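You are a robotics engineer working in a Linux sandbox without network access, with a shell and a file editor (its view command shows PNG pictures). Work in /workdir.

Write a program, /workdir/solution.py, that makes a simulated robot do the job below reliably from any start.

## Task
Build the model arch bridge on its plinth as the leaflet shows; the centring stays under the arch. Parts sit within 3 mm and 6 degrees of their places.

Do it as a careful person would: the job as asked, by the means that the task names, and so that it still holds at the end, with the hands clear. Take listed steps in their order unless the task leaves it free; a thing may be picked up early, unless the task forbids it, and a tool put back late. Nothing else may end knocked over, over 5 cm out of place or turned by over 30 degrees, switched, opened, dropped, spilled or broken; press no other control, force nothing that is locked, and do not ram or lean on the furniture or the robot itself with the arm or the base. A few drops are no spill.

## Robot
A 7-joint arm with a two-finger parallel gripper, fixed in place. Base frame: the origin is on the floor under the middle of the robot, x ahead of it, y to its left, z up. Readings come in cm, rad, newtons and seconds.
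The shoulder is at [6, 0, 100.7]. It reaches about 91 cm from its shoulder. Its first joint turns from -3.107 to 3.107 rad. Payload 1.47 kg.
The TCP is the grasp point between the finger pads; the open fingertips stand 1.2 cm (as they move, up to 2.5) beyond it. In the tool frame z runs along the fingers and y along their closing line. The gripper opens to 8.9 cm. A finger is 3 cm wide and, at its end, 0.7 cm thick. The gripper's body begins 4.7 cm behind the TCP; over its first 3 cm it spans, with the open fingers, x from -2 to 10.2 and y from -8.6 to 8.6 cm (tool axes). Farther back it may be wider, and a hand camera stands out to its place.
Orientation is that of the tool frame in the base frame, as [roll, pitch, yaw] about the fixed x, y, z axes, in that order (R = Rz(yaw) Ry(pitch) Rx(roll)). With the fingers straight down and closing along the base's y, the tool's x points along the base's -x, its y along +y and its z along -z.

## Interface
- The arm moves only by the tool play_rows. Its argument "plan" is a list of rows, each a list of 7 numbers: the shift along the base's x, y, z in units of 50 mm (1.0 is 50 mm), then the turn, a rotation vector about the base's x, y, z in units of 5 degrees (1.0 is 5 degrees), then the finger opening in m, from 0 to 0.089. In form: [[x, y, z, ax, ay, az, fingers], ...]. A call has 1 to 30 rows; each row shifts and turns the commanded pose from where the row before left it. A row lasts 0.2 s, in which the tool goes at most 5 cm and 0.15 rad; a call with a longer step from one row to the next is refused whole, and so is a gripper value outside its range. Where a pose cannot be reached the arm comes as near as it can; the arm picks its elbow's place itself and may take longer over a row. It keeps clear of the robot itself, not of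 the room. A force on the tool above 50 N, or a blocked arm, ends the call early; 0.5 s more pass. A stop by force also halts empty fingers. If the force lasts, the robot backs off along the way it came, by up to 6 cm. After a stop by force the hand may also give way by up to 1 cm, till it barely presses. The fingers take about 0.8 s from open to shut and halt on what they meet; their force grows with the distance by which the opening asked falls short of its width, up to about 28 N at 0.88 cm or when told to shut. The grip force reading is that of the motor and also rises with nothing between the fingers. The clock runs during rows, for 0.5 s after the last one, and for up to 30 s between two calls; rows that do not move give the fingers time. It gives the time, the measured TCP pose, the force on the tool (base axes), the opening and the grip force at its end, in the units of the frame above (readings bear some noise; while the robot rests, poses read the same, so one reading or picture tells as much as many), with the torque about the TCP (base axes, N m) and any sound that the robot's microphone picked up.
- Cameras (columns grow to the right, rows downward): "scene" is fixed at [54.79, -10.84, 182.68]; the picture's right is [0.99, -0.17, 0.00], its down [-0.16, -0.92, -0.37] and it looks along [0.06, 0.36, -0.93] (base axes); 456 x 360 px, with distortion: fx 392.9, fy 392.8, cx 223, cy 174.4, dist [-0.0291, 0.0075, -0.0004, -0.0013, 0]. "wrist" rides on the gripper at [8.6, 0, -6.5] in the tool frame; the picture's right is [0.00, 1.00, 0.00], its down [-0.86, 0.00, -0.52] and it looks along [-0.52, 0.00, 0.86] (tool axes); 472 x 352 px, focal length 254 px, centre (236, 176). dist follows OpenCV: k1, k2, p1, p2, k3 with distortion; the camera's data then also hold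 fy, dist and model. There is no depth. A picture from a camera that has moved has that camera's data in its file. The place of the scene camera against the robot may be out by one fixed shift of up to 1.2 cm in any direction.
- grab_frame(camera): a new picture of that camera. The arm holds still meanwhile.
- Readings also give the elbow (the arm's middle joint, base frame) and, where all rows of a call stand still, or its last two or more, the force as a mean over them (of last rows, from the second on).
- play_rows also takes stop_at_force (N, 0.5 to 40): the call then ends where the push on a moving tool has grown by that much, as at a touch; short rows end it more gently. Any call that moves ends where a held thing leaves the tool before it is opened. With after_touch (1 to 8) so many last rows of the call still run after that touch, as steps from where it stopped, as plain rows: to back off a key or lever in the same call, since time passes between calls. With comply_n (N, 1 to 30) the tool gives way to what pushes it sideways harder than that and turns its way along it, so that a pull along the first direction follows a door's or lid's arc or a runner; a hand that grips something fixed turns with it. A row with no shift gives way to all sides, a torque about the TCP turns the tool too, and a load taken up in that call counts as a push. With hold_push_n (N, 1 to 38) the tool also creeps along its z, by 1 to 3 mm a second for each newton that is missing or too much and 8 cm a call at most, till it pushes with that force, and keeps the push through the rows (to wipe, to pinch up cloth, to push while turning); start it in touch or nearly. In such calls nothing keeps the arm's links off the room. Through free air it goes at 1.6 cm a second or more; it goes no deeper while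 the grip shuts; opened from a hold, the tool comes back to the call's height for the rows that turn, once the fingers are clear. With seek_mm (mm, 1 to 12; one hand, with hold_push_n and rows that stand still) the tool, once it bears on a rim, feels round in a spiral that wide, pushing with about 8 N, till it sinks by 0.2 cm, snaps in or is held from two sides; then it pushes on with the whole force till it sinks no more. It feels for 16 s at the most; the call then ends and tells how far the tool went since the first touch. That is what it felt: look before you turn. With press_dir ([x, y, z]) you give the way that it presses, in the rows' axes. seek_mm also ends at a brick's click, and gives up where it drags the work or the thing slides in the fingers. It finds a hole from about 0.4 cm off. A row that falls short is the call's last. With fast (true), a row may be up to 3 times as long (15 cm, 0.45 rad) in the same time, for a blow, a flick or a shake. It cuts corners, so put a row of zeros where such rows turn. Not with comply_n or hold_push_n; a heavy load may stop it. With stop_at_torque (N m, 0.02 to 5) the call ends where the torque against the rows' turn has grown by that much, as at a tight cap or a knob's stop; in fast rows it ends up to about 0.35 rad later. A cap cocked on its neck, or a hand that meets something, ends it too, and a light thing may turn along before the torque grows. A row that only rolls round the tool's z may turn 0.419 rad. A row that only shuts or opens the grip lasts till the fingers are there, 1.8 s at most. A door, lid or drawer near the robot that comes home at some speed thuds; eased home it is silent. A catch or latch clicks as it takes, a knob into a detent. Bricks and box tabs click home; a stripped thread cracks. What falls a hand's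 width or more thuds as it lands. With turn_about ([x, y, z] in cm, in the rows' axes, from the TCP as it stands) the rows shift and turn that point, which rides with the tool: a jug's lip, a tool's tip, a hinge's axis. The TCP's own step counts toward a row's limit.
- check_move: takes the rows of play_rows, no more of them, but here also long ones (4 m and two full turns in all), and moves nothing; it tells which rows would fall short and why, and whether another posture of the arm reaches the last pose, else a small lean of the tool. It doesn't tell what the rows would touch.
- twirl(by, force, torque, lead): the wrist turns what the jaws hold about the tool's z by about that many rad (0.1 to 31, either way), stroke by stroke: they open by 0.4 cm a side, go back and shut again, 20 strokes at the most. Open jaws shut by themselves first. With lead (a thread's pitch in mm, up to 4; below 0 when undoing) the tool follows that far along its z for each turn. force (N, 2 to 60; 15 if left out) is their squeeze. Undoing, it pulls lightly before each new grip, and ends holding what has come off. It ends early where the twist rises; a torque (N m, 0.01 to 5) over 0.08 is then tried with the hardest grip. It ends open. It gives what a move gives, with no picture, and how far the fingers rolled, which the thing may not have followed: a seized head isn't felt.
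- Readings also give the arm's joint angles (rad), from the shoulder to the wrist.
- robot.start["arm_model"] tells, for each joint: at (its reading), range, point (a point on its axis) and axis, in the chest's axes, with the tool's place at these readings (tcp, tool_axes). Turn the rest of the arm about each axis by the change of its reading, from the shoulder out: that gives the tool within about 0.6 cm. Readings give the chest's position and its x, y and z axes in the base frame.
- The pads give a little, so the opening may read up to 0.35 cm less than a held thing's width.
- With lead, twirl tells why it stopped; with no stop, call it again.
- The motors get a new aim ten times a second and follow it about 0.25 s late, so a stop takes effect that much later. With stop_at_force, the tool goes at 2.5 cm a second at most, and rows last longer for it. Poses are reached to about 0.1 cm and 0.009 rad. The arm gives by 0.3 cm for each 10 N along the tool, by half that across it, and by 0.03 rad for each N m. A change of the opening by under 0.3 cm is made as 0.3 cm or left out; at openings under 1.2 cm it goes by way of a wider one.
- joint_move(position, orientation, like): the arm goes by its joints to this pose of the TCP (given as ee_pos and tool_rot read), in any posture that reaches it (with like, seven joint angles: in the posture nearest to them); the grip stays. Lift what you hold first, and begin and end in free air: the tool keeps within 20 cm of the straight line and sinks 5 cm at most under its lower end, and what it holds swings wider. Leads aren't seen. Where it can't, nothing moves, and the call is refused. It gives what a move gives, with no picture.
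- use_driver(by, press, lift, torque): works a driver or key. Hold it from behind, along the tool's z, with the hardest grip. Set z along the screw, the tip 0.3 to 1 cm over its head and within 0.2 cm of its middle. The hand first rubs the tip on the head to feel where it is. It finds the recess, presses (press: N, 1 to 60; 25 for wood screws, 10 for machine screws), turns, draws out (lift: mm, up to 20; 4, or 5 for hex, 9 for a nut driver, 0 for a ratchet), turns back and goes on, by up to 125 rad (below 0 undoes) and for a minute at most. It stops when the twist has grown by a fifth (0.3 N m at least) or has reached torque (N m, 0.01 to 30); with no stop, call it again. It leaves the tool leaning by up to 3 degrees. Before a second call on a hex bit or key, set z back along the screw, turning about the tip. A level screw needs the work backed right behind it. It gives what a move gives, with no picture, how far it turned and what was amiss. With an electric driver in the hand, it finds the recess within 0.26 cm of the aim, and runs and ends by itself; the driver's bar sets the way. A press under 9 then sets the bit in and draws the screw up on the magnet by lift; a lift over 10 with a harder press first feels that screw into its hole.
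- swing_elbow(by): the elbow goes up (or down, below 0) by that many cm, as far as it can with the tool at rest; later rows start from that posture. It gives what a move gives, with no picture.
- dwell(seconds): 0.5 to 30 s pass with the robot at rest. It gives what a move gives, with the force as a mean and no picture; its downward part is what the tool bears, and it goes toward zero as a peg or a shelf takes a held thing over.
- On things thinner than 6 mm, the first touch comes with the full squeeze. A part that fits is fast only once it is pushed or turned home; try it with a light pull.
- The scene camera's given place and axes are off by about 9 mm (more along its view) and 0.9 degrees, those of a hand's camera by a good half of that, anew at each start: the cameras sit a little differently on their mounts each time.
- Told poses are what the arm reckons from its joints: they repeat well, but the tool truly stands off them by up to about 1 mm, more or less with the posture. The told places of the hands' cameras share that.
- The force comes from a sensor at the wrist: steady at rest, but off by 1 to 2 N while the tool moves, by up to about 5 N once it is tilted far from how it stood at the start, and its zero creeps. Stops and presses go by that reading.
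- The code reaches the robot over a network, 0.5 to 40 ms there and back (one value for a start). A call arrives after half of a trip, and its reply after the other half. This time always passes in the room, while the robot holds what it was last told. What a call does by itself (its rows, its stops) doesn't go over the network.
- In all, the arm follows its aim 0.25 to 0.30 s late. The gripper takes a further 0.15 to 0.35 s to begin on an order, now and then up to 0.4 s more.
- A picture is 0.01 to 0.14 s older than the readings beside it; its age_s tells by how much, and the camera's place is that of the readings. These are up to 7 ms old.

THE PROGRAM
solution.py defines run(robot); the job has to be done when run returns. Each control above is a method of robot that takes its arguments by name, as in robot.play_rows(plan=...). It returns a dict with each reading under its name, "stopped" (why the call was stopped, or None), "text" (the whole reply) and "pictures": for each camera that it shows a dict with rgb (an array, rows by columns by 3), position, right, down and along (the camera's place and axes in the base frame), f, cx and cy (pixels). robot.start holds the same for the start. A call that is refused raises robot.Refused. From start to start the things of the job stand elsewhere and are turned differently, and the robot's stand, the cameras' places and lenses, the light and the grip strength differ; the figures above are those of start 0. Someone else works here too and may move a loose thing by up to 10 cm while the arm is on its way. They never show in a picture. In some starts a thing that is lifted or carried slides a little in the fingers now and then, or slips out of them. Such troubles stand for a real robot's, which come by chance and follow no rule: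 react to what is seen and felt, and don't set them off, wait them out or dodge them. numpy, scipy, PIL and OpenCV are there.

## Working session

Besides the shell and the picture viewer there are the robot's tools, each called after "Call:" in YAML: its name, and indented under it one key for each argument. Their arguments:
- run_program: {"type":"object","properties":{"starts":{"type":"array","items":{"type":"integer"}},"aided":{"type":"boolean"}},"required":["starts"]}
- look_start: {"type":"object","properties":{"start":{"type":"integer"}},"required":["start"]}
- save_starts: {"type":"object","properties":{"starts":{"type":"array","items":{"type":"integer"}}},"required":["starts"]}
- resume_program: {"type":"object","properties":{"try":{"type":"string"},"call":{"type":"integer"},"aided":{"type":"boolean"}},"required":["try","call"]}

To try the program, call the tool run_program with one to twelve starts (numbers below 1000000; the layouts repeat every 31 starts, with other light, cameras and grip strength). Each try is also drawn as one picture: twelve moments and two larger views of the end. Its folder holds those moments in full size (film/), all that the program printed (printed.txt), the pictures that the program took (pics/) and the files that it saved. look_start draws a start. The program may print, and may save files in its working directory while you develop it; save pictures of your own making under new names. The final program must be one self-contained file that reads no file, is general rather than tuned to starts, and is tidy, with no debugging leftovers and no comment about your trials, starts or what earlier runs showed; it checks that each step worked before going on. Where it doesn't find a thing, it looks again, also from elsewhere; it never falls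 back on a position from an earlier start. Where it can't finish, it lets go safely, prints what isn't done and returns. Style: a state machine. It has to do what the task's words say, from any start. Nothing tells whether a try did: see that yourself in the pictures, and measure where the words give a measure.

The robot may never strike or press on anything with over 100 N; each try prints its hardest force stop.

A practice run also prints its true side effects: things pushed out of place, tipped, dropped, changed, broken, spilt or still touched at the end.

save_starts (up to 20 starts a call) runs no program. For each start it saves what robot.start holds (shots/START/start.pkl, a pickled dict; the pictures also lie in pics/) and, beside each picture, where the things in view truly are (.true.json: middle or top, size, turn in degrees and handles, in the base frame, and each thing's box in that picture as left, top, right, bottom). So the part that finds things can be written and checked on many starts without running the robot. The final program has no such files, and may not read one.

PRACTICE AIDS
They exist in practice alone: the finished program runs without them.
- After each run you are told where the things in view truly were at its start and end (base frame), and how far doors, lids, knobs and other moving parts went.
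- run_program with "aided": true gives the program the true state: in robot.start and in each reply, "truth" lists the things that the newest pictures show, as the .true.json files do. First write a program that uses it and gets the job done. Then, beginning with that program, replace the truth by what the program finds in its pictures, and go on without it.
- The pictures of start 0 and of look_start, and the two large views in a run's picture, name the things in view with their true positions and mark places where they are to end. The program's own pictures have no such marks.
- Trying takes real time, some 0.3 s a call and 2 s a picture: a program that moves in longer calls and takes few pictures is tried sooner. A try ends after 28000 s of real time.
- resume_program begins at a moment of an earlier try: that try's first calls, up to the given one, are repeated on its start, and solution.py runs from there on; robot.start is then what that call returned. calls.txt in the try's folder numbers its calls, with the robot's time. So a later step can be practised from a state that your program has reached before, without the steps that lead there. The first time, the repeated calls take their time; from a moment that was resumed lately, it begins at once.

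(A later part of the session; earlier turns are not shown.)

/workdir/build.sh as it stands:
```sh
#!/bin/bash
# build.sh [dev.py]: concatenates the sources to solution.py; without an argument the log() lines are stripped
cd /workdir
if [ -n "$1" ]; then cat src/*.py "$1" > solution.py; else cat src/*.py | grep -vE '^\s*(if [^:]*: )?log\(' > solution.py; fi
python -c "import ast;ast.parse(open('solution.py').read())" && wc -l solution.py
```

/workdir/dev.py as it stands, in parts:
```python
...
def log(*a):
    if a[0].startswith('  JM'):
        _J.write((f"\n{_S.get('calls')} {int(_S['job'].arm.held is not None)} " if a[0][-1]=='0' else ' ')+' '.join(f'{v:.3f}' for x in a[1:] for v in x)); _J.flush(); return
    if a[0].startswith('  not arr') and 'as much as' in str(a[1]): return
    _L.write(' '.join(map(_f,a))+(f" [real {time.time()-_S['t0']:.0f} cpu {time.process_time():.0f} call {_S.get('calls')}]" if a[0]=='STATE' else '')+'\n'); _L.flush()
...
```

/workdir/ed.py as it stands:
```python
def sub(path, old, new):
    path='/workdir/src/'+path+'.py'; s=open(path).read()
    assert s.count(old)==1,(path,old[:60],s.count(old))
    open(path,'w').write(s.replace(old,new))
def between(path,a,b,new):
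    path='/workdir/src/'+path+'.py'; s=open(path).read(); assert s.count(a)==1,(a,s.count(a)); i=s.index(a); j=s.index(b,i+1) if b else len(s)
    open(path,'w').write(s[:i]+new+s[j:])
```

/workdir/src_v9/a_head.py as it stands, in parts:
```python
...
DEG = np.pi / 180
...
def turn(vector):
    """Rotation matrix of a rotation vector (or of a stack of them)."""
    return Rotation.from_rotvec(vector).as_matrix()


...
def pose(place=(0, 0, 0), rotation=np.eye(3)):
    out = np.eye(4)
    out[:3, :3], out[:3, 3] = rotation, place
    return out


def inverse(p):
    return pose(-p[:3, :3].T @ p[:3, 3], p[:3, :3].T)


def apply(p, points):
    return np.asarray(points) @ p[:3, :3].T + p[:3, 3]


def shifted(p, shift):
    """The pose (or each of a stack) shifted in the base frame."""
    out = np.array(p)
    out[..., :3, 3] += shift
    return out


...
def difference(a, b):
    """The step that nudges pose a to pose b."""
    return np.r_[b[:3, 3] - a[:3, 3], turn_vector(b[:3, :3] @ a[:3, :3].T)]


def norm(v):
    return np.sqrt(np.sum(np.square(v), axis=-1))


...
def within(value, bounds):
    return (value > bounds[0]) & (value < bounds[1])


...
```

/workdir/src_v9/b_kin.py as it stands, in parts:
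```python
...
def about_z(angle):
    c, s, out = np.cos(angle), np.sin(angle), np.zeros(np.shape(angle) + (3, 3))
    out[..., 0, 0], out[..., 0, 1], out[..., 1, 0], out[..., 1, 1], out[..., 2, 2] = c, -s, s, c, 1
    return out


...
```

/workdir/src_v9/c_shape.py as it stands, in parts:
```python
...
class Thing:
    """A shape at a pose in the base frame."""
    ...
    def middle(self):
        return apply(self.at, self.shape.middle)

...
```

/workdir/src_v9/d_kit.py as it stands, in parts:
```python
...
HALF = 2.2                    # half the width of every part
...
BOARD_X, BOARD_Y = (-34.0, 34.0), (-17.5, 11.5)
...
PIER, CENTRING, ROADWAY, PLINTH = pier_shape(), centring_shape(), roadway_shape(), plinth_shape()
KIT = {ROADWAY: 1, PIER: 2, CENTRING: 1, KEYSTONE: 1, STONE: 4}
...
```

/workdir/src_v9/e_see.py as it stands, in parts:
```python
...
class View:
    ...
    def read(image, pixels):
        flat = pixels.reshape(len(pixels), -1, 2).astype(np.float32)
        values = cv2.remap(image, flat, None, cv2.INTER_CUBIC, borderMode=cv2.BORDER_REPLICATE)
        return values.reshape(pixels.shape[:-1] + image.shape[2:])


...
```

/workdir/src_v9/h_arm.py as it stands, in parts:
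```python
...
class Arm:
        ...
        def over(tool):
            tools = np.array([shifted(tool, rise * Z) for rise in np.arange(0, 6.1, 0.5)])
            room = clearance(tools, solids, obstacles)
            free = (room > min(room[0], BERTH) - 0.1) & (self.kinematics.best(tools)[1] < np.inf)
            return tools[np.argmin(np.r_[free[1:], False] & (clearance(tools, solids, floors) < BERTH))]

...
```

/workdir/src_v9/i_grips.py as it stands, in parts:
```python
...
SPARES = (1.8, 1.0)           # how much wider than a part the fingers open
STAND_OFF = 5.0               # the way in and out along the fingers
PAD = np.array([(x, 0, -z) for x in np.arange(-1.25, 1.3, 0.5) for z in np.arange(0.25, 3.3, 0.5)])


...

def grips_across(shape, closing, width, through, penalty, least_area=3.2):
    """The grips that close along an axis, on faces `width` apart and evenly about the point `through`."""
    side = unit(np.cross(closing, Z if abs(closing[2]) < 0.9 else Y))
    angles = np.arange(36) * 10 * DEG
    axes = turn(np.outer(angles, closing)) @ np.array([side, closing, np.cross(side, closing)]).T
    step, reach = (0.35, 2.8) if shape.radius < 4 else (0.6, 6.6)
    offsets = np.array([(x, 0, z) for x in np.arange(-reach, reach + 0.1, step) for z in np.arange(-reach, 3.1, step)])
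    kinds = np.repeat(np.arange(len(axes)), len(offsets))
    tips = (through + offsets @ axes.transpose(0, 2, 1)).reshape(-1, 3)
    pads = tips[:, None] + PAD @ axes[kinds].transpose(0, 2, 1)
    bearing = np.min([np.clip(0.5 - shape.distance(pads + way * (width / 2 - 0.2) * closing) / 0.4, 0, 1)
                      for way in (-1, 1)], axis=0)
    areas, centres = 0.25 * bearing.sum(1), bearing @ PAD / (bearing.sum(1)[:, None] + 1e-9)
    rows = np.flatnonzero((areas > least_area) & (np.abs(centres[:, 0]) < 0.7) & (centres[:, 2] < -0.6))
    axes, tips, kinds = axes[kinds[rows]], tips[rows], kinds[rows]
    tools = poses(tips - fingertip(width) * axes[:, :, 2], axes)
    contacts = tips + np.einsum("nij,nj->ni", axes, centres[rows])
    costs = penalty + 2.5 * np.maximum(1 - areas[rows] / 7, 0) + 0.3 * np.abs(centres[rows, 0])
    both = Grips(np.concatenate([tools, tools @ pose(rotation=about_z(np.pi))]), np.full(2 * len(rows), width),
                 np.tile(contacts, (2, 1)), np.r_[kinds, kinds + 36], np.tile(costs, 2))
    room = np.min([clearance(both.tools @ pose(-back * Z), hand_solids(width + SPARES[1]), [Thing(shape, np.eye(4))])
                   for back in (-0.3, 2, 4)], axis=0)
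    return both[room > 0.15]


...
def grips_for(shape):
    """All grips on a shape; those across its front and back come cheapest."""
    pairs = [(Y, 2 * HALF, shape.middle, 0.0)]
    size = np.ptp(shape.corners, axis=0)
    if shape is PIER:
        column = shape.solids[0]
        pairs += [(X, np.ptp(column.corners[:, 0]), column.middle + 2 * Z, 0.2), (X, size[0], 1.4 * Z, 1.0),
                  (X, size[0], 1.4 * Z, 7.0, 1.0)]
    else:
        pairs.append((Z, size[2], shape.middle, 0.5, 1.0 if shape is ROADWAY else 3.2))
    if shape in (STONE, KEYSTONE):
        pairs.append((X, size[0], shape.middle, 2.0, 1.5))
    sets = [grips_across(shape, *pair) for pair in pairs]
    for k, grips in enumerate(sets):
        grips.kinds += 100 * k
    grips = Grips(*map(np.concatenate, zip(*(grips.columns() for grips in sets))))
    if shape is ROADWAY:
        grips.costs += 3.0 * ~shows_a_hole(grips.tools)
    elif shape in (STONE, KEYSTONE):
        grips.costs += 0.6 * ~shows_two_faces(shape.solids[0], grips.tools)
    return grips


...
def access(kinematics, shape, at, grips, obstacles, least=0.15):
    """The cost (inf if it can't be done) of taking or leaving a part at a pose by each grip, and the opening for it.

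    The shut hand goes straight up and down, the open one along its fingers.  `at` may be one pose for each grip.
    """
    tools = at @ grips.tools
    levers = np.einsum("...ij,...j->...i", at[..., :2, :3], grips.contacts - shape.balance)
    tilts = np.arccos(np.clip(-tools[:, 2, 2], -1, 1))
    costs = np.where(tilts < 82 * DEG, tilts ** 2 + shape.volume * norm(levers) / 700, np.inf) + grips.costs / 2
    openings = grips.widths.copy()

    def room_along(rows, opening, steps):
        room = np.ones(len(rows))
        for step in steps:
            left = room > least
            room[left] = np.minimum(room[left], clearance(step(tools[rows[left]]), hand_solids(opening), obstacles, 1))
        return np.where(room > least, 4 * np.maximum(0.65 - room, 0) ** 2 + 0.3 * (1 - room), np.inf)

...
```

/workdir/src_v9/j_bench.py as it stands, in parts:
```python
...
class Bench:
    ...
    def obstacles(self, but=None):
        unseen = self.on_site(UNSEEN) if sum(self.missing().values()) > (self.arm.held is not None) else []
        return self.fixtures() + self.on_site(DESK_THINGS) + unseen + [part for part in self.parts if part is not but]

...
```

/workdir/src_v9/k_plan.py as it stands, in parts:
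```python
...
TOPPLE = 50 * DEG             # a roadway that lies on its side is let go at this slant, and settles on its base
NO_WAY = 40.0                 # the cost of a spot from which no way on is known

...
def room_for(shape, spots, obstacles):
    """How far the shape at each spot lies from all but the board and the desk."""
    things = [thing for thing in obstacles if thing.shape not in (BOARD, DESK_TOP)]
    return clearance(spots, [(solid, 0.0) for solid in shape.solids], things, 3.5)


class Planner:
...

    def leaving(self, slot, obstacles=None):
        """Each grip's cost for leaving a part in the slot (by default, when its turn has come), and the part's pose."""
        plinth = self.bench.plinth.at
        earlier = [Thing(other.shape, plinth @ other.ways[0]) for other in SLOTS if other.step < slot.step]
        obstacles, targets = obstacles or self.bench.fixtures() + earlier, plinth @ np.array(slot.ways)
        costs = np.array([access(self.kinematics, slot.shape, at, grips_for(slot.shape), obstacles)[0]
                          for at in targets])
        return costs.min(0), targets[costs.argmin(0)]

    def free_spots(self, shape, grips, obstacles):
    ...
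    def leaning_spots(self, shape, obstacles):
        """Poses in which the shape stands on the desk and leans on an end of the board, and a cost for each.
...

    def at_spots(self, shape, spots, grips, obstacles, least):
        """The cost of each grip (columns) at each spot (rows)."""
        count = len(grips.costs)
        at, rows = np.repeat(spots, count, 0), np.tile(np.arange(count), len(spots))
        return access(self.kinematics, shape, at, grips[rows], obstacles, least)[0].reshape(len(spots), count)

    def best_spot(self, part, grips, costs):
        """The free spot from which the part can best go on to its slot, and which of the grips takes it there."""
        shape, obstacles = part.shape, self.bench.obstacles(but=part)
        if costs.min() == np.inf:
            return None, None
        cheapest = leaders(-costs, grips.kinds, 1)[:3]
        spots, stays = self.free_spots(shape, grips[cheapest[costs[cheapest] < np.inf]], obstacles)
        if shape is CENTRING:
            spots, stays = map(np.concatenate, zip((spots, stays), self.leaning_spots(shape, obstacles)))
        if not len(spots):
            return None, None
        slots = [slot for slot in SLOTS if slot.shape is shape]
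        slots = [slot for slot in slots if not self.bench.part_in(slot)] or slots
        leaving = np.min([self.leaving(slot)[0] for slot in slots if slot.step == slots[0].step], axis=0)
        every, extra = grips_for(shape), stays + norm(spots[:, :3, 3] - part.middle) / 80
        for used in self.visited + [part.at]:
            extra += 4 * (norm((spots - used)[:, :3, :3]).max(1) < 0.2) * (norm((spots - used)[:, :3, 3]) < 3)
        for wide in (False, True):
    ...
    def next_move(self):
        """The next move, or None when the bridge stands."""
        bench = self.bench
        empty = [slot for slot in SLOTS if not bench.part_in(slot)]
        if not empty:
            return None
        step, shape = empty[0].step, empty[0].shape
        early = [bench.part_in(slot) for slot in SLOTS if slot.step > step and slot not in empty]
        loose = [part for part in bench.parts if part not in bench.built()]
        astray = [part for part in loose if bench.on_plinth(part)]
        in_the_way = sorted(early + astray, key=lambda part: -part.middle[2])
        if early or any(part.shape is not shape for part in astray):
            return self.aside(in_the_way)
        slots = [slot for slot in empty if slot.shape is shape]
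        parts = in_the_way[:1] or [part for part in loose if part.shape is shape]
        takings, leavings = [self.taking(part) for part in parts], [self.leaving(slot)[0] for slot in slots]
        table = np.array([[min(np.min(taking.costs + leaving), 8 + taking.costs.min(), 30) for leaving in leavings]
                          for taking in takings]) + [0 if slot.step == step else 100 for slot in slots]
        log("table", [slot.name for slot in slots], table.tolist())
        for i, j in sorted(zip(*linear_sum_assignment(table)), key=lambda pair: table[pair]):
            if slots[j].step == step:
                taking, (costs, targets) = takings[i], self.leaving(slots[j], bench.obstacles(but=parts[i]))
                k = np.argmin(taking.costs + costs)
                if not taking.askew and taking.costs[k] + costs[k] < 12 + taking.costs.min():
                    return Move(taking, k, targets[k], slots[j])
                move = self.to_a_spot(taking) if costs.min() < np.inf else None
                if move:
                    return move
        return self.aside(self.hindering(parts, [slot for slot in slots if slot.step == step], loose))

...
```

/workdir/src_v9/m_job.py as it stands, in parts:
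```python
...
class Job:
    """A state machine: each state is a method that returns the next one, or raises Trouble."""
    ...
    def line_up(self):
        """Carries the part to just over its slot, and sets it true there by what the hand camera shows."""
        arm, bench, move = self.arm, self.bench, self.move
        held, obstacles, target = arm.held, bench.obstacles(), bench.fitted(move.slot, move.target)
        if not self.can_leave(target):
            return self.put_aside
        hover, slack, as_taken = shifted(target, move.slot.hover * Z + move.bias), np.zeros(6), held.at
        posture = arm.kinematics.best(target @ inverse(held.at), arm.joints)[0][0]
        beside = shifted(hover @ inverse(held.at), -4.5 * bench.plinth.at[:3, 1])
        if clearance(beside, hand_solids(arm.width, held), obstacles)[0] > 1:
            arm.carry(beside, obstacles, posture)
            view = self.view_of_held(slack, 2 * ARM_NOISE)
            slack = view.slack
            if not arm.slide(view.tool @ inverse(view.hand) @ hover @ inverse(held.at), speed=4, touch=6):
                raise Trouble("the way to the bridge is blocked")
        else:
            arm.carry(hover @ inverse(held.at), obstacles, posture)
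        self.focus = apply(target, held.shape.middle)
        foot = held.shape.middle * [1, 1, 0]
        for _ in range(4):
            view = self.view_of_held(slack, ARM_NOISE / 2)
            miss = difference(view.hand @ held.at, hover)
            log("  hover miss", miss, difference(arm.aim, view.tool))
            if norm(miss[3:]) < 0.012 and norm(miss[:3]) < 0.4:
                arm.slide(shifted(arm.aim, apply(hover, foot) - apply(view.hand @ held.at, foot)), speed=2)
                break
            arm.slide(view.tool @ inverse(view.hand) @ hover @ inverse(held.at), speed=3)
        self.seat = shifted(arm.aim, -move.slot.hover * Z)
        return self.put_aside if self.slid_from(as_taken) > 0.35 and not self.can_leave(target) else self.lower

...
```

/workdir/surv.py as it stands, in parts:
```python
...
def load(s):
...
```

View /workdir/v/rec.png

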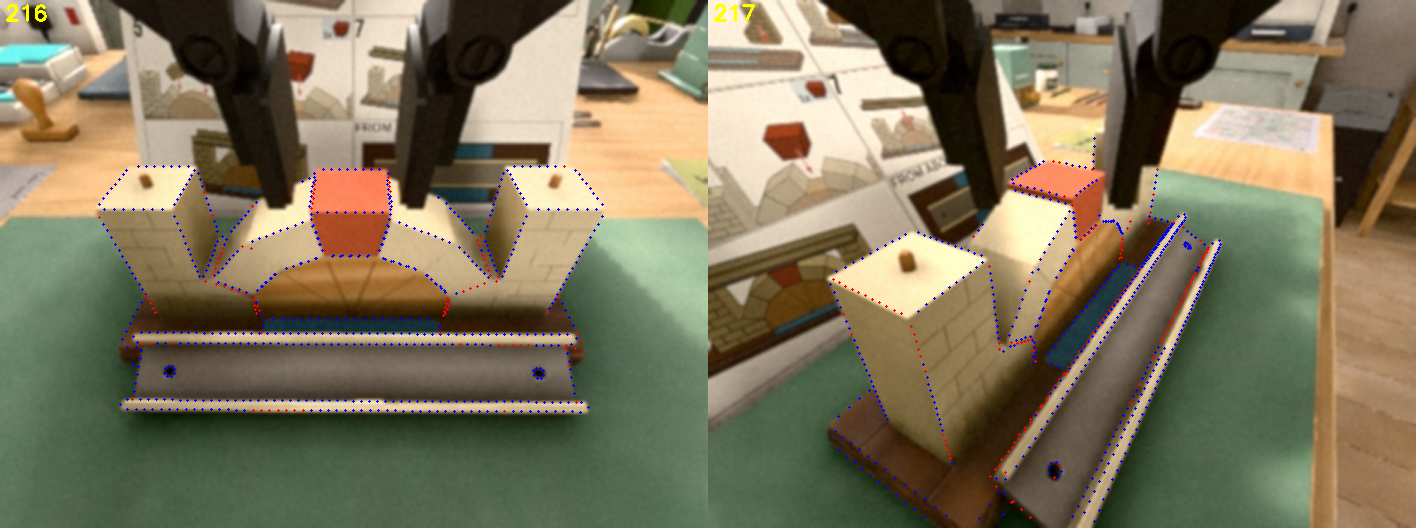

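```bash
cd /workdir && for f in runs/02[3789]_*/log.txt; do grep -A14 "^MOVE roadway" $f | grep -E "^MOVE" | head -1 | sed -E 's/.*kind ([0-9]+).*\| z\[([^]]*)\] x\[([^]]*)\] tcp\[([^]]*)\] \| z\[([^]]*)\] x\[([^]]*)\].*/\1 z \2 x \3 tcp \4 -> x \6/' | tr -s ' ' | tr '\n' ' '; sed -n '/^MOVE roadway/,$p' $f | sed -n '/STATE line_up/,/STATE/p' | grep -m1 -E "route [1-9]" ; done; grep "EMULATED DROP" runs/029_*/log.txt | cut -c1-140
```

```text
54 z -0. -0. -1. x -1. -0. 0. tcp -3.6 -13.2 2.7 -> x 1. -0. 0.   route 2 4 1.500
18 z 0. -0.01 -1. x 1. 0. 0. tcp 3.6 -13. 2.7 -> x 1. 0. -0.   route 2 4 1.500
18 z 0. -0. -1. x 1. 0. 0. tcp 3.5 -13. 2.7 -> x 1. -0. 0.   route 2 4 0.700
54 z -0. -0.02 -1. x -1. -0. 0. tcp -3.6 -13.1 2.7 -> x 1. -0. -0.   route 2 4 1.500
18 z -0. -0.01 -1. x -1. -0. 0. tcp -3.6 -13.1 2.7 -> x 1. -0. 0.   route 2 4 0.700
18 z 0.01 -0.01 -1. x 1. 0. 0. tcp 3.5 -12.9 2.7 -> x 1. 0. -0.   route 2 4 1.500
54 z -0. -0.01 -1. x -1. -0. 0. tcp -3.6 -13.1 2.6 -> x -1. 0. 0.   route 2 4 1.500
54 z 0. -0.02 -1. x -1. -0. -0. tcp -3.6 -13.1 2.6 -> x -1. 0. 0.   route 2 4 1.500
18 z 0. -0.01 -1. x 1. 0. 0. tcp 3.6 -13. 2.7 -> x -1. 0. 0.   route 3 4 0.700
18 z 0.01 -0.01 -1. x 1. 0. 0. tcp 3.5 -12.9 2.8 -> x 1. -0. -0.   route 2 4 1.500
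54 z 0. -0.01 -1. x -1. -0. -0. tcp -3.7 -13. 2.7 -> x 1. -0. -0.   route 2 4 0.700
18 z 0. -0. -1. x 1. 0. 0. tcp 3.5 -12.9 2.7 -> x -1. 0. -0.   route 2 4 1.500
54 z -0. -0. -1. x -1. -0. 0. tcp -3.6 -13.1 2.6 -> x 1. -0. -0.   route 2 4 0.700
54 z 0. -0.01 -1. x 1. 0. 0. tcp 3.6 -13. 2.7 -> x 1. 0. 0.   route 2 4 1.500
18 z -0. -0.02 -1. x -1. -0. 0. tcp -3.6 -13.1 2.6 -> x 1. 0. 0.   route 2 4 0.700
18 z 0. -0.01 -1. x 1. 0. 0. tcp 3.6 -12.9 2.7 -> x -1. 0. 0.   route 3 4 0.700
54 z -0. -0.02 -1. x -1. -0. 0. tcp -3.6 -13.1 2.7 -> x 1. -0. -0.   route 3 4 1.500
18 z 0. 0. -1. x 1. 0. 0. tcp 3.6 -13. 2.7 -> x 1. -0. -0.   route 2 4 1.500
18 z 0. -0.01 -1. x 1. 0. 0. tcp 3.6 -13. 2.7 -> x 1. -0. -0.   route 2 4 1.500
18 z 0. -0. -1. x 1. 0. 0. tcp 3.6 -13. 2.7 -> x 1. -0. -0.   route 2 4 1.500
54 z -0. -0. -1. x -1. -0. 0. tcp -3.6 -13.1 2.7 -> x 1. -0. -0.   route 3 4 0.700
18 z -0. -0. -1. x -1. -0. 0. tcp -3.7 -13.1 2.7 -> x 1. -0. -0.   route 2 4 1.500
54 z -0. -0.01 -1. x -1. -0. 0. tcp -3.7 -13.1 2.7 -> x -1. 0. 0.   route 2 4 1.500
54 z 0. -0.01 -1. x 1. 0. 0. tcp 3.6 -13. 2.7 -> x -1. 0. 0.   route 3 4 1.500
18 z 0. -0.01 -1. x 1. 0. 0. tcp 3.5 -13. 2.7 -> x 1. -0. -0.   route 2 4 1.500
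54 z 0.01 -0.01 -1. x 1. 0. 0. tcp 3.5 -12.9 2.7 -> x 1. -0. -0.   route 2 4 1.500
54 z 0. -0.02 -1. x 1. 0. -0. tcp 3.6 -13. 2.7 -> x 1. -0. -0.   route 2 4 1.500
54 z 0. -0.01 -1. x 1. 0. 0. tcp 3.5 -13. 2.6 -> x 1. -0. -0.   route 2 4 1.500
18 z 0. 0.01 -1. x 1. 0. 0. tcp 3.6 -13. 2.6 -> x 1. -0. -0.   route 2 4 1.500
18 z 0. -0.01 -1. x 1. 0. 0. tcp 3.6 -13. 2.7 -> x -1. 0. 0.   route 3 4 1.500
54 z 0. -0.01 -1. x 1. 0. 0. tcp 3.6 -13. 2.7 -> x 1. -0. 0.   route 2 4 1.500
54 z 0. -0.01 -1. x 1. 0. 0. tcp 3.5 -13. 2.7 -> x 1. -0. -0.   route 2 4 1.500
18 z -0. 0. -1. x -1. -0. 0. tcp -3.6 -13.1 2.7 -> x -1. 0. 0.   route 2 4 1.500
18 z -0. -0.02 -1. x -1. -0. 0. tcp -3.7 -13.1 2.7 -> x 1. -0. -0.   route 2 4 0.700
18 z 0.01 -0.01 -1. x 1. 0. 0. tcp 3.6 -12.9 2.7 -> x 1. -0. -0.   route 2 4 1.500
runs/029_start600050/log.txt:EMULATED DROP 3 roadway mid[ -0.38 -12.7   12.69] rpy[   0.1    0.2 -161.3] err[-0.18  0.54  8.83]
runs/029_start600051/log.txt:EMULATED DROP 2 roadway mid[-0.02 -4.62 14.48] rpy[ 0.  -0.1  0.1] err[ 6.01  5.9  10.67]
runs/029_start600054/log.txt:EMULATED DROP 3 roadway mid[-0.05 -4.57 14.48] rpy[ 0.   0.  -0.3] err[ 6.07  5.93 10.65]
runs/029_start600056/log.txt:EMULATED DROP 4 roadway mid[  0.44 -13.33  17.32] rpy[ -1.1   2.  -58.9] err[ 0.15 -0.55 13.44]
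```

```bash
cd /workdir
python - <<'E'
from ed import *
sub('src/i_grips.py','''STAND_OFF = 5.0               # the way in and out along the fingers
''','''STAND_OFF = 5.0               # the way in and out along the fingers
MAKESHIFT = 7.0               # a grip that costs this much only serves to move a part about, not to build it in
''')
sub('src/i_grips.py','penalty, least_area=3.2):','penalty, least_area=3.2, least_depth=1.2):')
sub('src/i_grips.py','(centres[:, 2] < -0.6))','(centres[:, 2] < -least_depth / 2))')
sub('src/i_grips.py','(X, size[0], 1.4 * Z, 7.0, 1.0)]','(X, size[0], 1.4 * Z, MAKESHIFT, 1.0)]')
sub('src/i_grips.py','''        pairs.append((X, size[0], shape.middle, 2.0, 1.5))
''','''        pairs.append((X, size[0], shape.middle, 2.0, 1.5))
    elif shape is ROADWAY:
        pairs.append((Y, 2 * HALF, shape.middle + 0.3 * Z, MAKESHIFT, 2.0, 0.7))
        pairs += [(Y, 2 * HALF, shape.middle + end * X, MAKESHIFT) for end in (-14, 14)]
''')
sub('src/i_grips.py','''    costs = np.where(tilts < 82 * DEG, tilts ** 2 + shape.volume * norm(levers) / 700, np.inf) + grips.costs / 2
''','''    allowed = tilts < np.where(grips.costs < MAKESHIFT, 82, 98) * DEG
    costs = np.where(allowed, tilts ** 2 + shape.volume * norm(levers) / 700, np.inf) + grips.costs / 2
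''')
sub('src/k_plan.py','''    def leaving(self, slot, obstacles=None):
        """Each grip's cost for leaving a part in the slot (by default, when its turn has come), and the part's pose."""
        plinth = self.bench.plinth.at
''','''    def leaving(self, slot, obstacles=None, part=None):
        """Each grip's cost for leaving a part in the slot (by default, when its turn has come), and the part's pose.

        If the part is given, turning it on the way costs the more, the longer it is.
        """
        plinth, shape, grips = self.bench.plinth.at, slot.shape, grips_for(slot.shape)
''')
sub('src/k_plan.py','''        costs = np.array([access(self.kinematics, slot.shape, at, grips_for(slot.shape), obstacles)[0]
                          for at in targets])
        return costs.min(0), targets[costs.argmin(0)]
''','''        costs = np.array([access(self.kinematics, shape, at, grips, obstacles)[0]
                          + (norm(difference(part.at, at)[3:]) * shape.radius ** 2 / 400 if part else 0)
                          for at in targets])
        return np.where(grips.costs < MAKESHIFT, costs.min(0), np.inf), targets[costs.argmin(0)]
''')
sub('src/k_plan.py','''    def at_spots(self,''','''    def jutting_spots(self, shape, obstacles):
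        """Poses in which one end of the shape juts out over the desk's front edge, and a cost for each.

        There the roadway can be taken end on, and so be turned over.
        """
        spots = [pose((x, BOARD_Y[0] - JUT, shape.middle[2]), about_z(yaw * DEG) @ turn(roll * X))
                 @ pose(-shape.middle - shape.corners[:, 0].min() * X)
                 for x, yaw, roll in itertools.product(range(-28, 29, 4), range(60, 121, 15), (0, np.pi))]
        spots += [spot @ pose(rotation=about_z(np.pi)) for spot in spots]
        spots = self.bench.site @ np.array([at for at in spots if np.abs(apply(at, shape.corners)[:, 0]).max() < 34])
        room = room_for(shape, spots, obstacles)
        return spots[room > 2], 0.3 * (3.5 - room[room > 2]) + 2

    def at_spots(self,''')
sub('src/k_plan.py','''        if shape is CENTRING:
            spots, stays = map(np.concatenate, zip((spots, stays), self.leaning_spots(shape, obstacles)))
''','''        if shape in (CENTRING, ROADWAY):
            special = self.leaning_spots if shape is CENTRING else self.jutting_spots
            spots, stays = map(np.concatenate, zip((spots, stays), special(shape, obstacles)))
''')
sub('src/k_plan.py','''NO_WAY = 40.0 ''','''JUT = 4.0                     # how far one that has to be turned over juts out beyond the board
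NO_WAY = 40.0 ''')
sub('src/k_plan.py','''                taking, (costs, targets) = takings[i], self.leaving(slots[j], bench.obstacles(but=parts[i]))
''','''                taking, (costs, targets) = takings[i], self.leaving(slots[j], bench.obstacles(but=parts[i]), parts[i])
''')
sub('src/m_job.py','''        beside = shifted(hover @ inverse(held.at), -4.5 * bench.plinth.at[:3, 1])
''','''        beside = shifted(hover @ inverse(held.at), -(9.5 if held.shape is ROADWAY else 4.5) * bench.plinth.at[:3, 1])
''')
E
cat lib.py | head -30; cat t_drop.py | head -60; grep -n "def leaders" -A8 src/*.py
```

```text
import glob,pickle,time,sys,json
def log(*a): pass
for _f in sorted(glob.glob('/workdir/src/[a-y]_*.py')): exec(compile(open(_f).read(),_f,'exec'))
np.set_printoptions(precision=2,suppress=True,linewidth=170)
def P(x,y,z,yaw): return pose((x,y,z),turn(Z*yaw*DEG))
def desc(p): return f"{p[:3,3].round(2)} {Rotation.from_matrix(p[:3,:3]).as_euler('xyz',degrees=True).round(1)}"
def draw(view,things,k=2,others=()):
    im=cv2.resize(view.colour.clip(0,255).astype('uint8')[:,:,::-1],None,fx=k,fy=k,interpolation=cv2.INTER_CUBIC)
    for t in things:
        m=Marks(t,view,list(things)+list(others),2.0)
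        for p,o,c in zip(m.pixels,m.offsets,m.contrast):
            cv2.circle(im,tuple(((p+.5)*k-.5).round().astype(int)),1,(255,0,0) if c>2.5 and abs(o)<1 else (0,0,255),-1)
    return np.ascontiguousarray(im[::-1,::-1])
# t_drop.py <shape> <layouts...>: the fake with one part lying in each of its resting poses when its turn comes
import lib,t_fake,copy
from lib import *
shape={s.name.split()[-1]:s for s in KIT}[sys.argv[1]]
for L in [int(a) for a in sys.argv[2:] if a[0]!='-']:
    d0=pickle.load(open(f'lay/{L}.pkl','rb')); site=d0['site']; rnd=np.random.default_rng(L)
    step=max(s.step for s in SLOTS if s.shape is shape)
    for R in shape.resting_turns(3*DEG):
        if R[2,2]>.99: continue
        parts=list(d0['parts']); built=[]
        last=[s for s in SLOTS if s.shape is shape][-1]
        for s in SLOTS[:SLOTS.index(last)+1]:
            i=next(i for i,p in enumerate(parts) if p[0]==s.shape.name); p=parts.pop(i)
            if s is not last: built.append((p[0],site@s.ways[0]))
        things=[Thing(t_fake.NAMES[n],a) for n,a in parts+built]+[Thing(PLINTH,site)]
        for _ in range(2000):
            Q=about_z(rnd.uniform(-np.pi,np.pi))@R; o=np.r_[rnd.uniform(-30,30),rnd.uniform(-14,6),0]-Q@shape.middle; o[2]=-(shape.corners@Q[2]).min()
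            at=site@pose(o,Q)
            if clearance(at,[(s,0.) for s in shape.solids],things)[0]>.3: break
        print('layout',L,'up',R[2].round(1),flush=True)
        class Done(Exception): pass
        nm=Planner.next_move
        def next_move(self):
            if self.bench.part_in(last): return None
            return nm(self)
        Planner.next_move=next_move; Job.check=lambda self:None; lib.MOST_MOVES=8
        t=time.time(); t_fake.trial(dict(d0,parts=built+parts+[(shape.name,at)])); Planner.next_move=nm
src/f_parts.py:77:def leaders(scores, groups, each):
src/f_parts.py-78-    """The indices of the best `each` of every group, the best first."""
src/f_parts.py-79-    order = np.lexsort((-scores, groups))
src/f_parts.py-80-    order = order[np.arange(len(order)) - np.searchsorted(groups[order], groups[order]) < each]
src/f_parts.py-81-    return order[np.argsort(-scores[order])]
src/f_parts.py-82-
src/f_parts.py-83-
src/f_parts.py-84-def guess_poses(shape, views, masks, site, ground, places, random):
src/f_parts.py-85-    """Likely poses of the shape with its middle near the places, by a search that narrows round the best."""Traceback (most recent call last):
  File "<stdin>", line 2, in <module>
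  File "/workdir/ed.py", line 2, in sub
    path='/workdir/src/'+path+'.py'; s=open(path).read()
                                       ~~~~^^^^^^
FileNotFoundError: [Errno 2] No such file or directory: '/workdir/src/src/i_grips.py.py'
```

```bash
cd /workdir && python - <<'E'
from ed import *
sub('i_grips','''STAND_OFF = 5.0               # the way in and out along the fingers
''','''STAND_OFF = 5.0               # the way in and out along the fingers
MAKESHIFT = 7.0               # a grip that costs this much only serves to move a part about, not to build it in
''')
sub('i_grips','penalty, least_area=3.2):','penalty, least_area=3.2, least_depth=1.2):')
sub('i_grips','(centres[:, 2] < -0.6))','(centres[:, 2] < -least_depth / 2))')
sub('i_grips','(X, size[0], 1.4 * Z, 7.0, 1.0)]','(X, size[0], 1.4 * Z, MAKESHIFT, 1.0)]')
sub('i_grips','''        pairs.append((X, size[0], shape.middle, 2.0, 1.5))
''','''        pairs.append((X, size[0], shape.middle, 2.0, 1.5))
    elif shape is ROADWAY:
        pairs.append((Y, 2 * HALF, shape.middle + 0.3 * Z, MAKESHIFT, 2.0, 0.7))
        pairs += [(Y, 2 * HALF, shape.middle + end * X, MAKESHIFT) for end in (-14, 14)]
''')
sub('i_grips','''    costs = np.where(tilts < 82 * DEG, tilts ** 2 + shape.volume * norm(levers) / 700, np.inf) + grips.costs / 2
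''','''    allowed = tilts < np.where(grips.costs < MAKESHIFT, 82, 98) * DEG
    costs = np.where(allowed, tilts ** 2 + shape.volume * norm(levers) / 700, np.inf) + grips.costs / 2
''')
sub('k_plan','''    def leaving(self, slot, obstacles=None):
        """Each grip's cost for leaving a part in the slot (by default, when its turn has come), and the part's pose."""
        plinth = self.bench.plinth.at
''','''    def leaving(self, slot, obstacles=None, part=None):
        """Each grip's cost for leaving a part in the slot (by default, when its turn has come), and the part's pose.

        If the part is given, turning it on the way costs the more, the longer it is.
        """
        plinth, shape, grips = self.bench.plinth.at, slot.shape, grips_for(slot.shape)
''')
sub('k_plan','''        costs = np.array([access(self.kinematics, slot.shape, at, grips_for(slot.shape), obstacles)[0]
                          for at in targets])
        return costs.min(0), targets[costs.argmin(0)]
''','''        costs = np.array([access(self.kinematics, shape, at, grips, obstacles)[0]
                          + (norm(difference(part.at, at)[3:]) * shape.radius ** 2 / 400 if part else 0)
                          for at in targets])
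        return np.where(grips.costs < MAKESHIFT, costs.min(0), np.inf), targets[costs.argmin(0)]
''')
sub('k_plan','''    def at_spots(self,''','''    def jutting_spots(self, shape, obstacles):
        """Poses in which one end of the shape juts out over the desk's front edge, and a cost for each.

        There the roadway can be taken end on, and so be turned over.
        """
        spots = [pose((x, BOARD_Y[0] - JUT, shape.middle[2]), about_z(yaw * DEG) @ turn(roll * X))
                 @ pose(-shape.middle - shape.corners[:, 0].min() * X)
                 for x, yaw, roll in itertools.product(range(-28, 29, 4), range(60, 121, 15), (0, np.pi))]
        on_board = [np.all(within(apply(at, shape.corners)[:, 0], BOARD_X)) for at in spots]
        spots = self.bench.site @ np.array(spots)[on_board]
        room = room_for(shape, spots, obstacles)
        return spots[room > 2], 0.3 * (3.5 - room[room > 2]) + 2

    def at_spots(self,''')
sub('k_plan','''        if shape is CENTRING:
            spots, stays = map(np.concatenate, zip((spots, stays), self.leaning_spots(shape, obstacles)))
''','''        if shape in (CENTRING, ROADWAY):
            special = self.leaning_spots if shape is CENTRING else self.jutting_spots
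            spots, stays = map(np.concatenate, zip((spots, stays), special(shape, obstacles)))
''')
sub('k_plan','''NO_WAY = 40.0 ''','''JUT = 4.0                     # how far one that has to be turned over juts out beyond the board
NO_WAY = 40.0 ''')
sub('k_plan','''                taking, (costs, targets) = takings[i], self.leaving(slots[j], bench.obstacles(but=parts[i]))
''','''                taking, (costs, targets) = takings[i], self.leaving(slots[j], bench.obstacles(but=parts[i]), parts[i])
''')
sub('m_job','''        beside = shifted(hover @ inverse(held.at), -4.5 * bench.plinth.at[:3, 1])
''','''        beside = shifted(hover @ inverse(held.at), -(9.5 if held.shape is ROADWAY else 4.5) * bench.plinth.at[:3, 1])
''')
E
(timeout 550 python t_drop.py roadway 0 -v > f1.txt 2>&1 &) ; timeout 550 python t_drop.py roadway 1 -v > f2.txt 2>&1; cut -c1-260 f1.txt; cut -c1-260 f2.txt
```

```text
layout 0 up [0. 1. 0.]
   table ['roadway'] [[10.78793403261916]]
   best spot 15.061335226185852 8.0 98 92
   adway[19, -14, 2]>[-4, -11, 2][-0.   0.8  0.6] k153 t10/40
   c2.0+0.0+0.0   table ['roadway'] [[11.43872848259518]]
   best spot 15.483768423452894 8.0 98 100
   adway[-4, -11, 2]>[-12, -11, 2][-0.   0.8  0.6] k117 t40/40
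   c2.0+0.0+0.0   table ['roadway'] [[11.44190233890406]]
   best spot 15.928073587378124 8.0 98 98
   adway[-12, -11, 2]>[-18, -9, 2][-0.   0.8  0.6] k154 t39/39
   c1.8+0.0+0.0   table ['roadway'] [[11.408253295240886]]
   best spot 15.933442434661066 8.0 98 100
   adway[-18, -9, 2]>[-24, -3, 2][-0.   0.8  0.6] k118 t39/39
   c1.9+0.0+0.0   table ['roadway'] [[11.434599265745645]]
   best spot 15.956043469471132 8.0 98 94
   adway[-24, -3, 2]>[-24, -3, 2][-0.   0.8  0.6] k118 t39/39
   c1.9+0.0+0.0   table ['roadway'] [[11.409569203725487]]
   best spot 17.12839204853622 8.0 98 88
   adway[-24, -3, 2]>[-12, -11, 2][0.  0.8 0.6] k158 t53/54
   c2.3+0.0+0.0   table ['roadway'] [[12.150839104152205]]
   best spot 19.074254641992198 8.0 98 66
   adway[-12, -11, 2]>[-18, -9, 2][0.  0.8 0.6] k124 t67/67
   c1.9+0.0+0.0   table ['roadway'] [[12.176850293349146]]
   best spot 21.203249208969083 8.0 98 60
   adway[-18, -9, 2]>[-12, -11, 2][-0.   0.8  0.6] k123 t60/60
   c2.4+0.0+0.0   table ['roadway'] [[11.44190233890406]]
   best spot 16.41422350957685 8.0 98 98
   adway[-12, -11, 2]>[-24, -3, 2][0.  0.8 0.6] k116 t43/43
   c1.7+0.0+0.0Not done: roadway
   y/z -14/8 -11/8 -11/11 -9/5 -3/6 -11/21 -11/5 -11/20 -11/20
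   moves 8 troubles 0 time 574 legs 18 | adway[19, -14, 2]>[-4, -11, 2][-0.   0.8  0.6] k153 t10/40 ; adway[-4, -11, 2]>[-12, -11, 2][-0.   0.8  0.6] k117 t40/40 ; adway[-12, -11, 2]>[-18, -9, 2][-0.   0.8  0.6] k154 t39/39 ; adway[-18, -9, 2]>[-24, -3, 2][-0.
layout 0 up [-0.  0. -1.]
   table ['roadway'] [[10.672937753772988]]
   best spot 46.09328728114377 40.0 98 132
   best spot 35.36847437864493 27.896185580151986 98 1420
   adway[-28, 1, 1]>[-25, -8, 1][-0.  0. -1.] k0 t0/0
   c1.6+0.0+0.0   table ['roadway'] [[10.673593758014498]]
   best spot 46.006786497097785 40.0 98 177
   best spot 26.434178616902653 3.0454378640435813 98 1479
   adway[-25, -8, 1]>[-23, -8, 1][-0. -0.  1.] k345 t89/89
   FAKE posture jump [ 0.32 -1.83  2.32  2.51 -2.99 -0.31  2.21] [-0.03 -0.95  2.15  2.87 -1.54  0.78  0.25]
   c2.5+0.5+0.5   lesser route ('  route', 4, 0, 0.5) 2
   table ['roadway'] [[3.0454378640435813]]
   adway[-23, -8, 1]>roadway k54 t0/0
   c1.6+0.0+0.0The bridge stands.
   y/z -8/18 -21/29 -10/14
   moves 3 troubles 0 time 303 legs 14 | adway[-28, 1, 1]>[-25, -8, 1][-0.  0. -1.] k0 t0/0 ; adway[-25, -8, 1]>[-23, -8, 1][-0. -0.  1.] k345 t89/89 ; adway[-23, -8, 1]>roadway k54 t0/0
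layout 0 up [-0. -1.  0.]
   table ['roadway'] [[10.832285920261718]]
   best spot 15.426853854240047 8.0 98 80
   adway[22, -3, 2]>[-4, -11, 2][ 0.  -0.8  0.6] k101 t9/40
   c2.4+0.0+0.0   table ['roadway'] [[11.438728482595181]]
   best spot 15.483768423452894 8.0 98 100
   adway[-4, -11, 2]>[-12, -11, 2][ 0.  -0.8  0.6] k135 t40/40
   c2.0+0.0+0.0   table ['roadway'] [[11.44190233890406]]
   best spot 15.928073587378124 8.0 98 98
   adway[-12, -11, 2]>[-18, -9, 2][ 0.  -0.8  0.6] k136 t39/39
   c1.8+0.0+0.0   table ['roadway'] [[11.408253295240886]]
   best spot 15.933442434661067 8.0 98 100
   adway[-18, -9, 2]>[-24, -3, 2][ 0.  -0.8  0.6] k100 t39/39
   c1.9+0.0+0.0   table ['roadway'] [[11.434599265745645]]
   best spot 15.956043469471132 8.0 98 94
   adway[-24, -3, 2]>[-24, -3, 2][ 0.  -0.8  0.6] k100 t39/39
   c1.9+0.0+0.0   table ['roadway'] [[11.409569203725487]]
   best spot 17.12839204853622 8.0 98 88
   adway[-24, -3, 2]>[-12, -11, 2][-0.  -0.8  0.6] k140 t53/54
   c2.3+0.0+0.0   table ['roadway'] [[12.150839104152205]]
   best spot 19.074254641992198 8.0 98 66
   adway[-12, -11, 2]>[-18, -9, 2][-0.  -0.8  0.6] k106 t67/67
   c1.9+0.0+0.0   table ['roadway'] [[12.176850293349146]]
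   best spot 21.203249208969083 8.0 98 60
   adway[-18, -9, 2]>[-12, -11, 2][ 0.  -0.8  0.6] k105 t60/60
   c2.4+0.0+0.0   table ['roadway'] [[11.44190233890406]]
   best spot 16.41422350957685 8.0 98 98
   adway[-12, -11, 2]>[-24, -3, 2][-0.  -0.8  0.6] k134 t43/43
   c1.7+0.0+0.0Not done: roadway
   y/z -11/21 -11/8 -11/11 -9/5 -3/6 -11/21 -11/5 -11/20 -11/20
   moves 8 troubles 0 time 597 legs 21 | adway[22, -3, 2]>[-4, -11, 2][ 0.  -0.8  0.6] k101 t9/40 ; adway[-4, -11, 2]>[-12, -11, 2][ 0.  -0.8  0.6] k135 t40/40 ; adway[-12, -11, 2]>[-18, -9, 2][ 0.  -0.8  0.6] k136 t39/39 ; adway[-18, -9, 2]>[-24, -3, 2][ 0.  
layout 1 up [0. 1. 0.]
   table ['roadway'] [[10.789492791898663]]
   best spot 15.49328694322437 8.0 106 96
   adway[27, -11, 2]>[22, -3, 2][0.  0.8 0.6] k155 t9/41
   c2.0+0.0+0.0   table ['roadway'] [[11.427090595549732]]
   best spot 15.944849536271176 8.0 106 92
   adway[22, -3, 2]>[22, -3, 2][0.  0.8 0.6] k154 t40/40
   c1.9+0.0+0.0   table ['roadway'] [[11.405630108128104]]
   best spot 16.17146454352879 8.0 106 84
   adway[22, -3, 2]>[20, -7, 2][-0.   0.8  0.6] k154 t40/40
   c1.9+0.0+0.0   table ['roadway'] [[11.477588691038077]]
   best spot 16.445633065046472 8.0 106 96
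   adway[20, -7, 2]>[-24, -3, 2][-0.   0.8  0.6] k154 t40/39
   c1.9+0.0+0.0   table ['roadway'] [[11.416479934335417]]
   best spot 15.928443049042064 8.0 106 92
   adway[-24, -3, 2]>[-22, -3, 2][-0.   0.8  0.6] k118 t39/39
   c1.9+0.0+0.0   table ['roadway'] [[11.394083368841123]]
   best spot 16.167044829126297 8.0 106 88
   adway[-22, -3, 2]>[-20, -7, 2][-0.   0.8  0.6] k118 t39/40
   c1.9+0.0+0.0   table ['roadway'] [[11.474604935522935]]
   best spot 16.083020192383582 8.0 106 98
   adway[-20, -7, 2]>[-24, -3, 2][0.  0.8 0.6] k116 t43/44
   c1.7+0.0+0.0   table ['roadway'] [[11.515673263607788]]
   best spot 16.59370534871323 8.0 106 82
   adway[-24, -3, 2]>[-24, -3, 2][0.  0.8 0.6] k151 t48/48
   c2.1+0.0+0.0   table ['roadway'] [[11.734240574360536]]
   best spot 20.35632640057222 8.0 106 86
   adway[-24, -3, 2]>[-24, -3, 2][-0.   0.8  0.6] k153 t41/40
   c1.8+0.0+0.0Not done: roadway
   y/z -11/15 -3/6 -7/6 -12/19 -3/6 -7/6 -10/19 -3/7 -11/15
   moves 8 troubles 0 time 645 legs 29 | adway[27, -11, 2]>[22, -3, 2][0.  0.8 0.6] k155 t9/41 ; adway[22, -3, 2]>[22, -3, 2][0.  0.8 0.6] k154 t40/40 ; adway[22, -3, 2]>[20, -7, 2][-0.   0.8  0.6] k154 t40/40 ; adway[20, -7, 2]>[-24, -3, 2][-0.   0.8  0.6] k1
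layout 1 up [-0.  0. -1.]
   table ['roadway'] [[10.67317354735516]]
   best spot 46.272394751191804 40.0 106 124
   best spot 35.08227742714846 27.69803064885334 106 1414
   adway[-22, -6, 1]>[-24, -8, 1][-0.  0. -1.] k0 t0/0
   c1.6+0.5+0.0   table ['roadway'] [[10.672897590525185]]
   best spot 46.301875033648926 40.0 106 180
   best spot 25.758411208082947 3.045706753593987 106 1486
   adway[-24, -8, 1]>[-24, -8, 1][-0. -0.  1.] k309 t90/90
   c2.6+0.5+0.5   table ['roadway'] [[3.045706753593987]]
   adway[-24, -8, 1]>roadway k54 t0/0
   c1.6+0.0+0.0The bridge stands.
   y/z -8/4 -8/7 -9/16
   moves 3 troubles 0 time 305 legs 6 | adway[-22, -6, 1]>[-24, -8, 1][-0.  0. -1.] k0 t0/0 ; adway[-24, -8, 1]>[-24, -8, 1][-0. -0.  1.] k309 t90/90 ; adway[-24, -8, 1]>roadway k54 t0/0
layout 1 up [-0. -1.  0.]
   table ['roadway'] [[10.84766627803238]]
   best spot 15.399669520376989 8.0 106 86
   adway[-20, 5, 2]>[-24, -3, 2][ 0.  -0.8  0.6] k100 t0/39
   c1.5+0.0+0.0   table ['roadway'] [[11.416479934335417]]
   best spot 15.928443049042064 8.0 106 92
   adway[-24, -3, 2]>[-22, -3, 2][ 0.  -0.8  0.6] k100 t39/39
   c1.9+0.0+0.0   table ['roadway'] [[11.394083368841123]]
   best spot 16.167044829126297 8.0 106 88
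   adway[-22, -3, 2]>[-20, -7, 2][ 0.  -0.8  0.6] k100 t39/40
   c1.9+0.0+0.0   table ['roadway'] [[11.474604935522935]]
   best spot 16.08302019238358 8.0 106 98
   adway[-20, -7, 2]>[-24, -3, 2][-0.  -0.8  0.6] k134 t43/44
   c1.7+0.0+0.0   table ['roadway'] [[11.515673263607788]]
   best spot 16.593705348713225 8.0 106 82
   adway[-24, -3, 2]>[-24, -3, 2][-0.  -0.8  0.6] k169 t48/48
   c2.1+0.0+0.0   table ['roadway'] [[11.734240574360538]]
   best spot 16.9912930788865 8.0 106 86
   adway[-24, -3, 2]>[22, -3, 2][-0.  -0.8  0.6] k170 t44/44
   c1.9+0.0+0.0   table ['roadway'] [[11.405630108128104]]
   best spot 15.946196424875705 8.0 106 84
   adway[22, -3, 2]>[22, -3, 2][-0.  -0.8  0.6] k136 t40/40
   c1.9+0.0+0.0   table ['roadway'] [[11.427090595549732]]
   best spot 16.19267119835708 8.0 106 92
   adway[22, -3, 2]>[20, -7, 2][ 0.  -0.8  0.6] k136 t40/40
   c1.9+0.0+0.0   table ['roadway'] [[11.477588691038077]]
   best spot 16.745610951686288 8.0 106 96
   adway[20, -7, 2]>[22, -3, 2][ 0.  -0.8  0.6] k139 t48/48
   c1.9+0.0+0.0Not done: roadway
   y/z -3/5 -3/6 -7/6 -10/19 -3/7 -12/23 -3/6 -7/5 -12/19
   moves 8 troubles 0 time 610 legs 25 | adway[-20, 5, 2]>[-24, -3, 2][ 0.  -0.8  0.6] k100 t0/39 ; adway[-24, -3, 2]>[-22, -3, 2][ 0.  -0.8  0.6] k100 t39/39 ; adway[-22, -3, 2]>[-20, -7, 2][ 0.  -0.8  0.6] k100 t39/40 ; adway[-20, -7, 2]>[-24, -3, 2][-0.  -0
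```

```bash
cd /workdir && grep -nE "^(STATE|TROUBLE|found road|EMULATED D)" runs/029_start600054/log.txt | sed -n '/EMULATED DROP/,$p' | head -8 | cut -c1-140; ./build.sh dev.py
```

```text
568:EMULATED DROP 3 roadway mid[-0.05 -4.57 14.48] rpy[ 0.   0.  -0.3] err[ 6.07  5.93 10.65]
569:TROUBLE emulated drop
570:STATE recover 974.000 [real 2051 cpu 146 call 747]
571:STATE inspect 975.000 [real 2053 cpu 146 call 748]
600:found roadway mid[-0.33 -9.77  0.95] rpy[-179.4    0.1  179.6] err[ 0.09 -0.08  0.13]
602:STATE choose 1024.100 [real 2139 cpu 155 call 797]
607:STATE approach 1024.100 [real 2146 cpu 163 call 797]
616:STATE take 1059.600 [real 2204 cpu 163 call 816]
2183 solution.py
```

Call:
resume_program:
  try: "029_start600054"
  call: 797
  aided: true

```text
start 600054: the program ran to its end; ended at 1983 s after 928 calls; force stops 0; side effects: none; picture: runs/030_start600054/film.png
truly, at the start (base frame, cm): bridge pier middle [44.9, 55.5, 86.8], turned -150.0 degrees; bridge pier middle [84.8, 18.2, 86.8], turned 128.0 degrees; arch centring middle [37.8, 50.6, 84.7], turned -42.0 degrees; arch stone middle [30.3, 49.2, 82.9], turned 133.0 degrees; arch stone middle [33.9, 36.8, 82.9], turned 27.0 degrees; arch stone middle [74.0, 15.4, 82.9], turned -62.0 degrees; arch stone middle [65.0, 6.4, 82.9], turned -61.0 degrees; keystone middle [80.0, 11.5, 83.1], turned 70.0 degrees; roadway middle [48.4, 26.5, 82.4], turned -44.0 degrees; model board middle [55.5, 33.6, 80.7], turned -45.0 degrees; bridge plinth middle [57.6, 35.7, 82.3], turned -45.0 degrees
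truly, at the end (base frame, cm): bridge pier middle [64.7, 28.5, 88.0], turned -45.0 degrees; bridge pier middle [50.5, 42.8, 88.0], turned 135.0 degrees; arch centring middle [57.6, 35.7, 85.9], turned 135.0 degrees; arch stone middle [53.0, 40.3, 87.5], turned -45.0 degrees; arch stone middle [60.2, 33.3, 89.6], turned 134.0 degrees; arch stone middle [55.1, 38.3, 89.7], turned 135.0 degrees; arch stone middle [62.2, 31.1, 87.5], turned 134.0 degrees; keystone middle [57.7, 35.7, 90.6], turned 134.0 degrees; roadway middle [50.5, 29.0, 82.4], turned -45.0 degrees; bridge plinth middle [57.6, 35.7, 82.3], turned -45.0 degrees; model board middle [55.5, 33.6, 80.7], turned -45.0 degrees; bridge leaflet middle [73.2, 51.2, 93.3], turned -45.0 degrees
truly, parts that move: label printer print key slides from 0 (shut) to 3 (open) mm: -0 at the start, -0 to -0 on the way, -0 at the end
locate: the pictures of the plinth don't agree
locate: the pictures of the plinth don't agree
locate: the pictures of the plinth don't agree
locate: the hand camera doesn't show the plinth
locate: the pictures of the plinth don't agree
locate: the pictures of the plinth don't agree
locate: the hand camera doesn't show the plinth
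locate: the pictures of the plinth don't agree
locate: the pictures of the plinth don't agree
locate: the hand camera doesn't show the plinth
locate: the pictures of the plinth don't agree
locate: the pictures of the plinth don't agree
locate: the hand camera doesn't show the plinth
locate: the pictures of the plinth don't agree
locate: the pictures of the plinth don't agree
locate: the hand camera doesn't show the plinth
locate: the pictures of the plinth don't agree
locate: the pictures of the plinth don't agree
locate: the pictures of the plinth don't agree
locate: the pictures of the plinth don't agree
locate: the pictures of the plinth don't agree
Not done: left pier, right pier, centring, left lower stone, right lower stone, left upper stone, right upper stone, keystone, roadway
```

```bash
cd /workdir && ls runs | tail -3 && diff -rq src src_v9; cat > mk_resume.py <<'E'
# mk_resume.py <run> <call>: dev code that starts the job from the state recorded at that call
import sys,re,pickle,numpy as np
run,call=sys.argv[1],int(sys.argv[2])
idx=[int(m.group(1)) for m in re.finditer(r'picture #(\d+) call(\d+)',open(f'runs/{run}/log.txt').read()) if int(m.group(2))>call][0]
r=pickle.load(open(f'runs/{run}/rec.pkl','rb')); x=r['rec'][idx]; L=lambda a:np.round(a,7).tolist()
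print(f'''
# ---- experiment: start from a recorded state
def _locate(job):
    b=job.bench; b.site=np.array({L(x['site'])}); b.plinth.at=np.array({L(x['plinth'])}); job.arm.mount.correction=np.array({L(x['mount'])})
    names={{s.name:s for s in KIT}}; b.parts=[Thing(names[n],np.array(a)) for n,a in {[(n,L(a)) for n,a in x['parts']]}]
    job.arm.opening=job.arm.width
    return job.choose
_locate.__name__='locate'; Job.locate=_locate
MOST_MOVES,MOST_TROUBLES=8,6
''')
E
python mk_resume.py 029_start600054 797 > exp9.py && cat dev.py exp9.py > exp9b.py && ./build.sh exp9b.py
```

```text
029_start600056
029_start600057
030_start600054
Files src/i_grips.py and src_v9/i_grips.py differ
Files src/k_plan.py and src_v9/k_plan.py differ
Files src/m_job.py and src_v9/m_job.py differ
2193 solution.py
```

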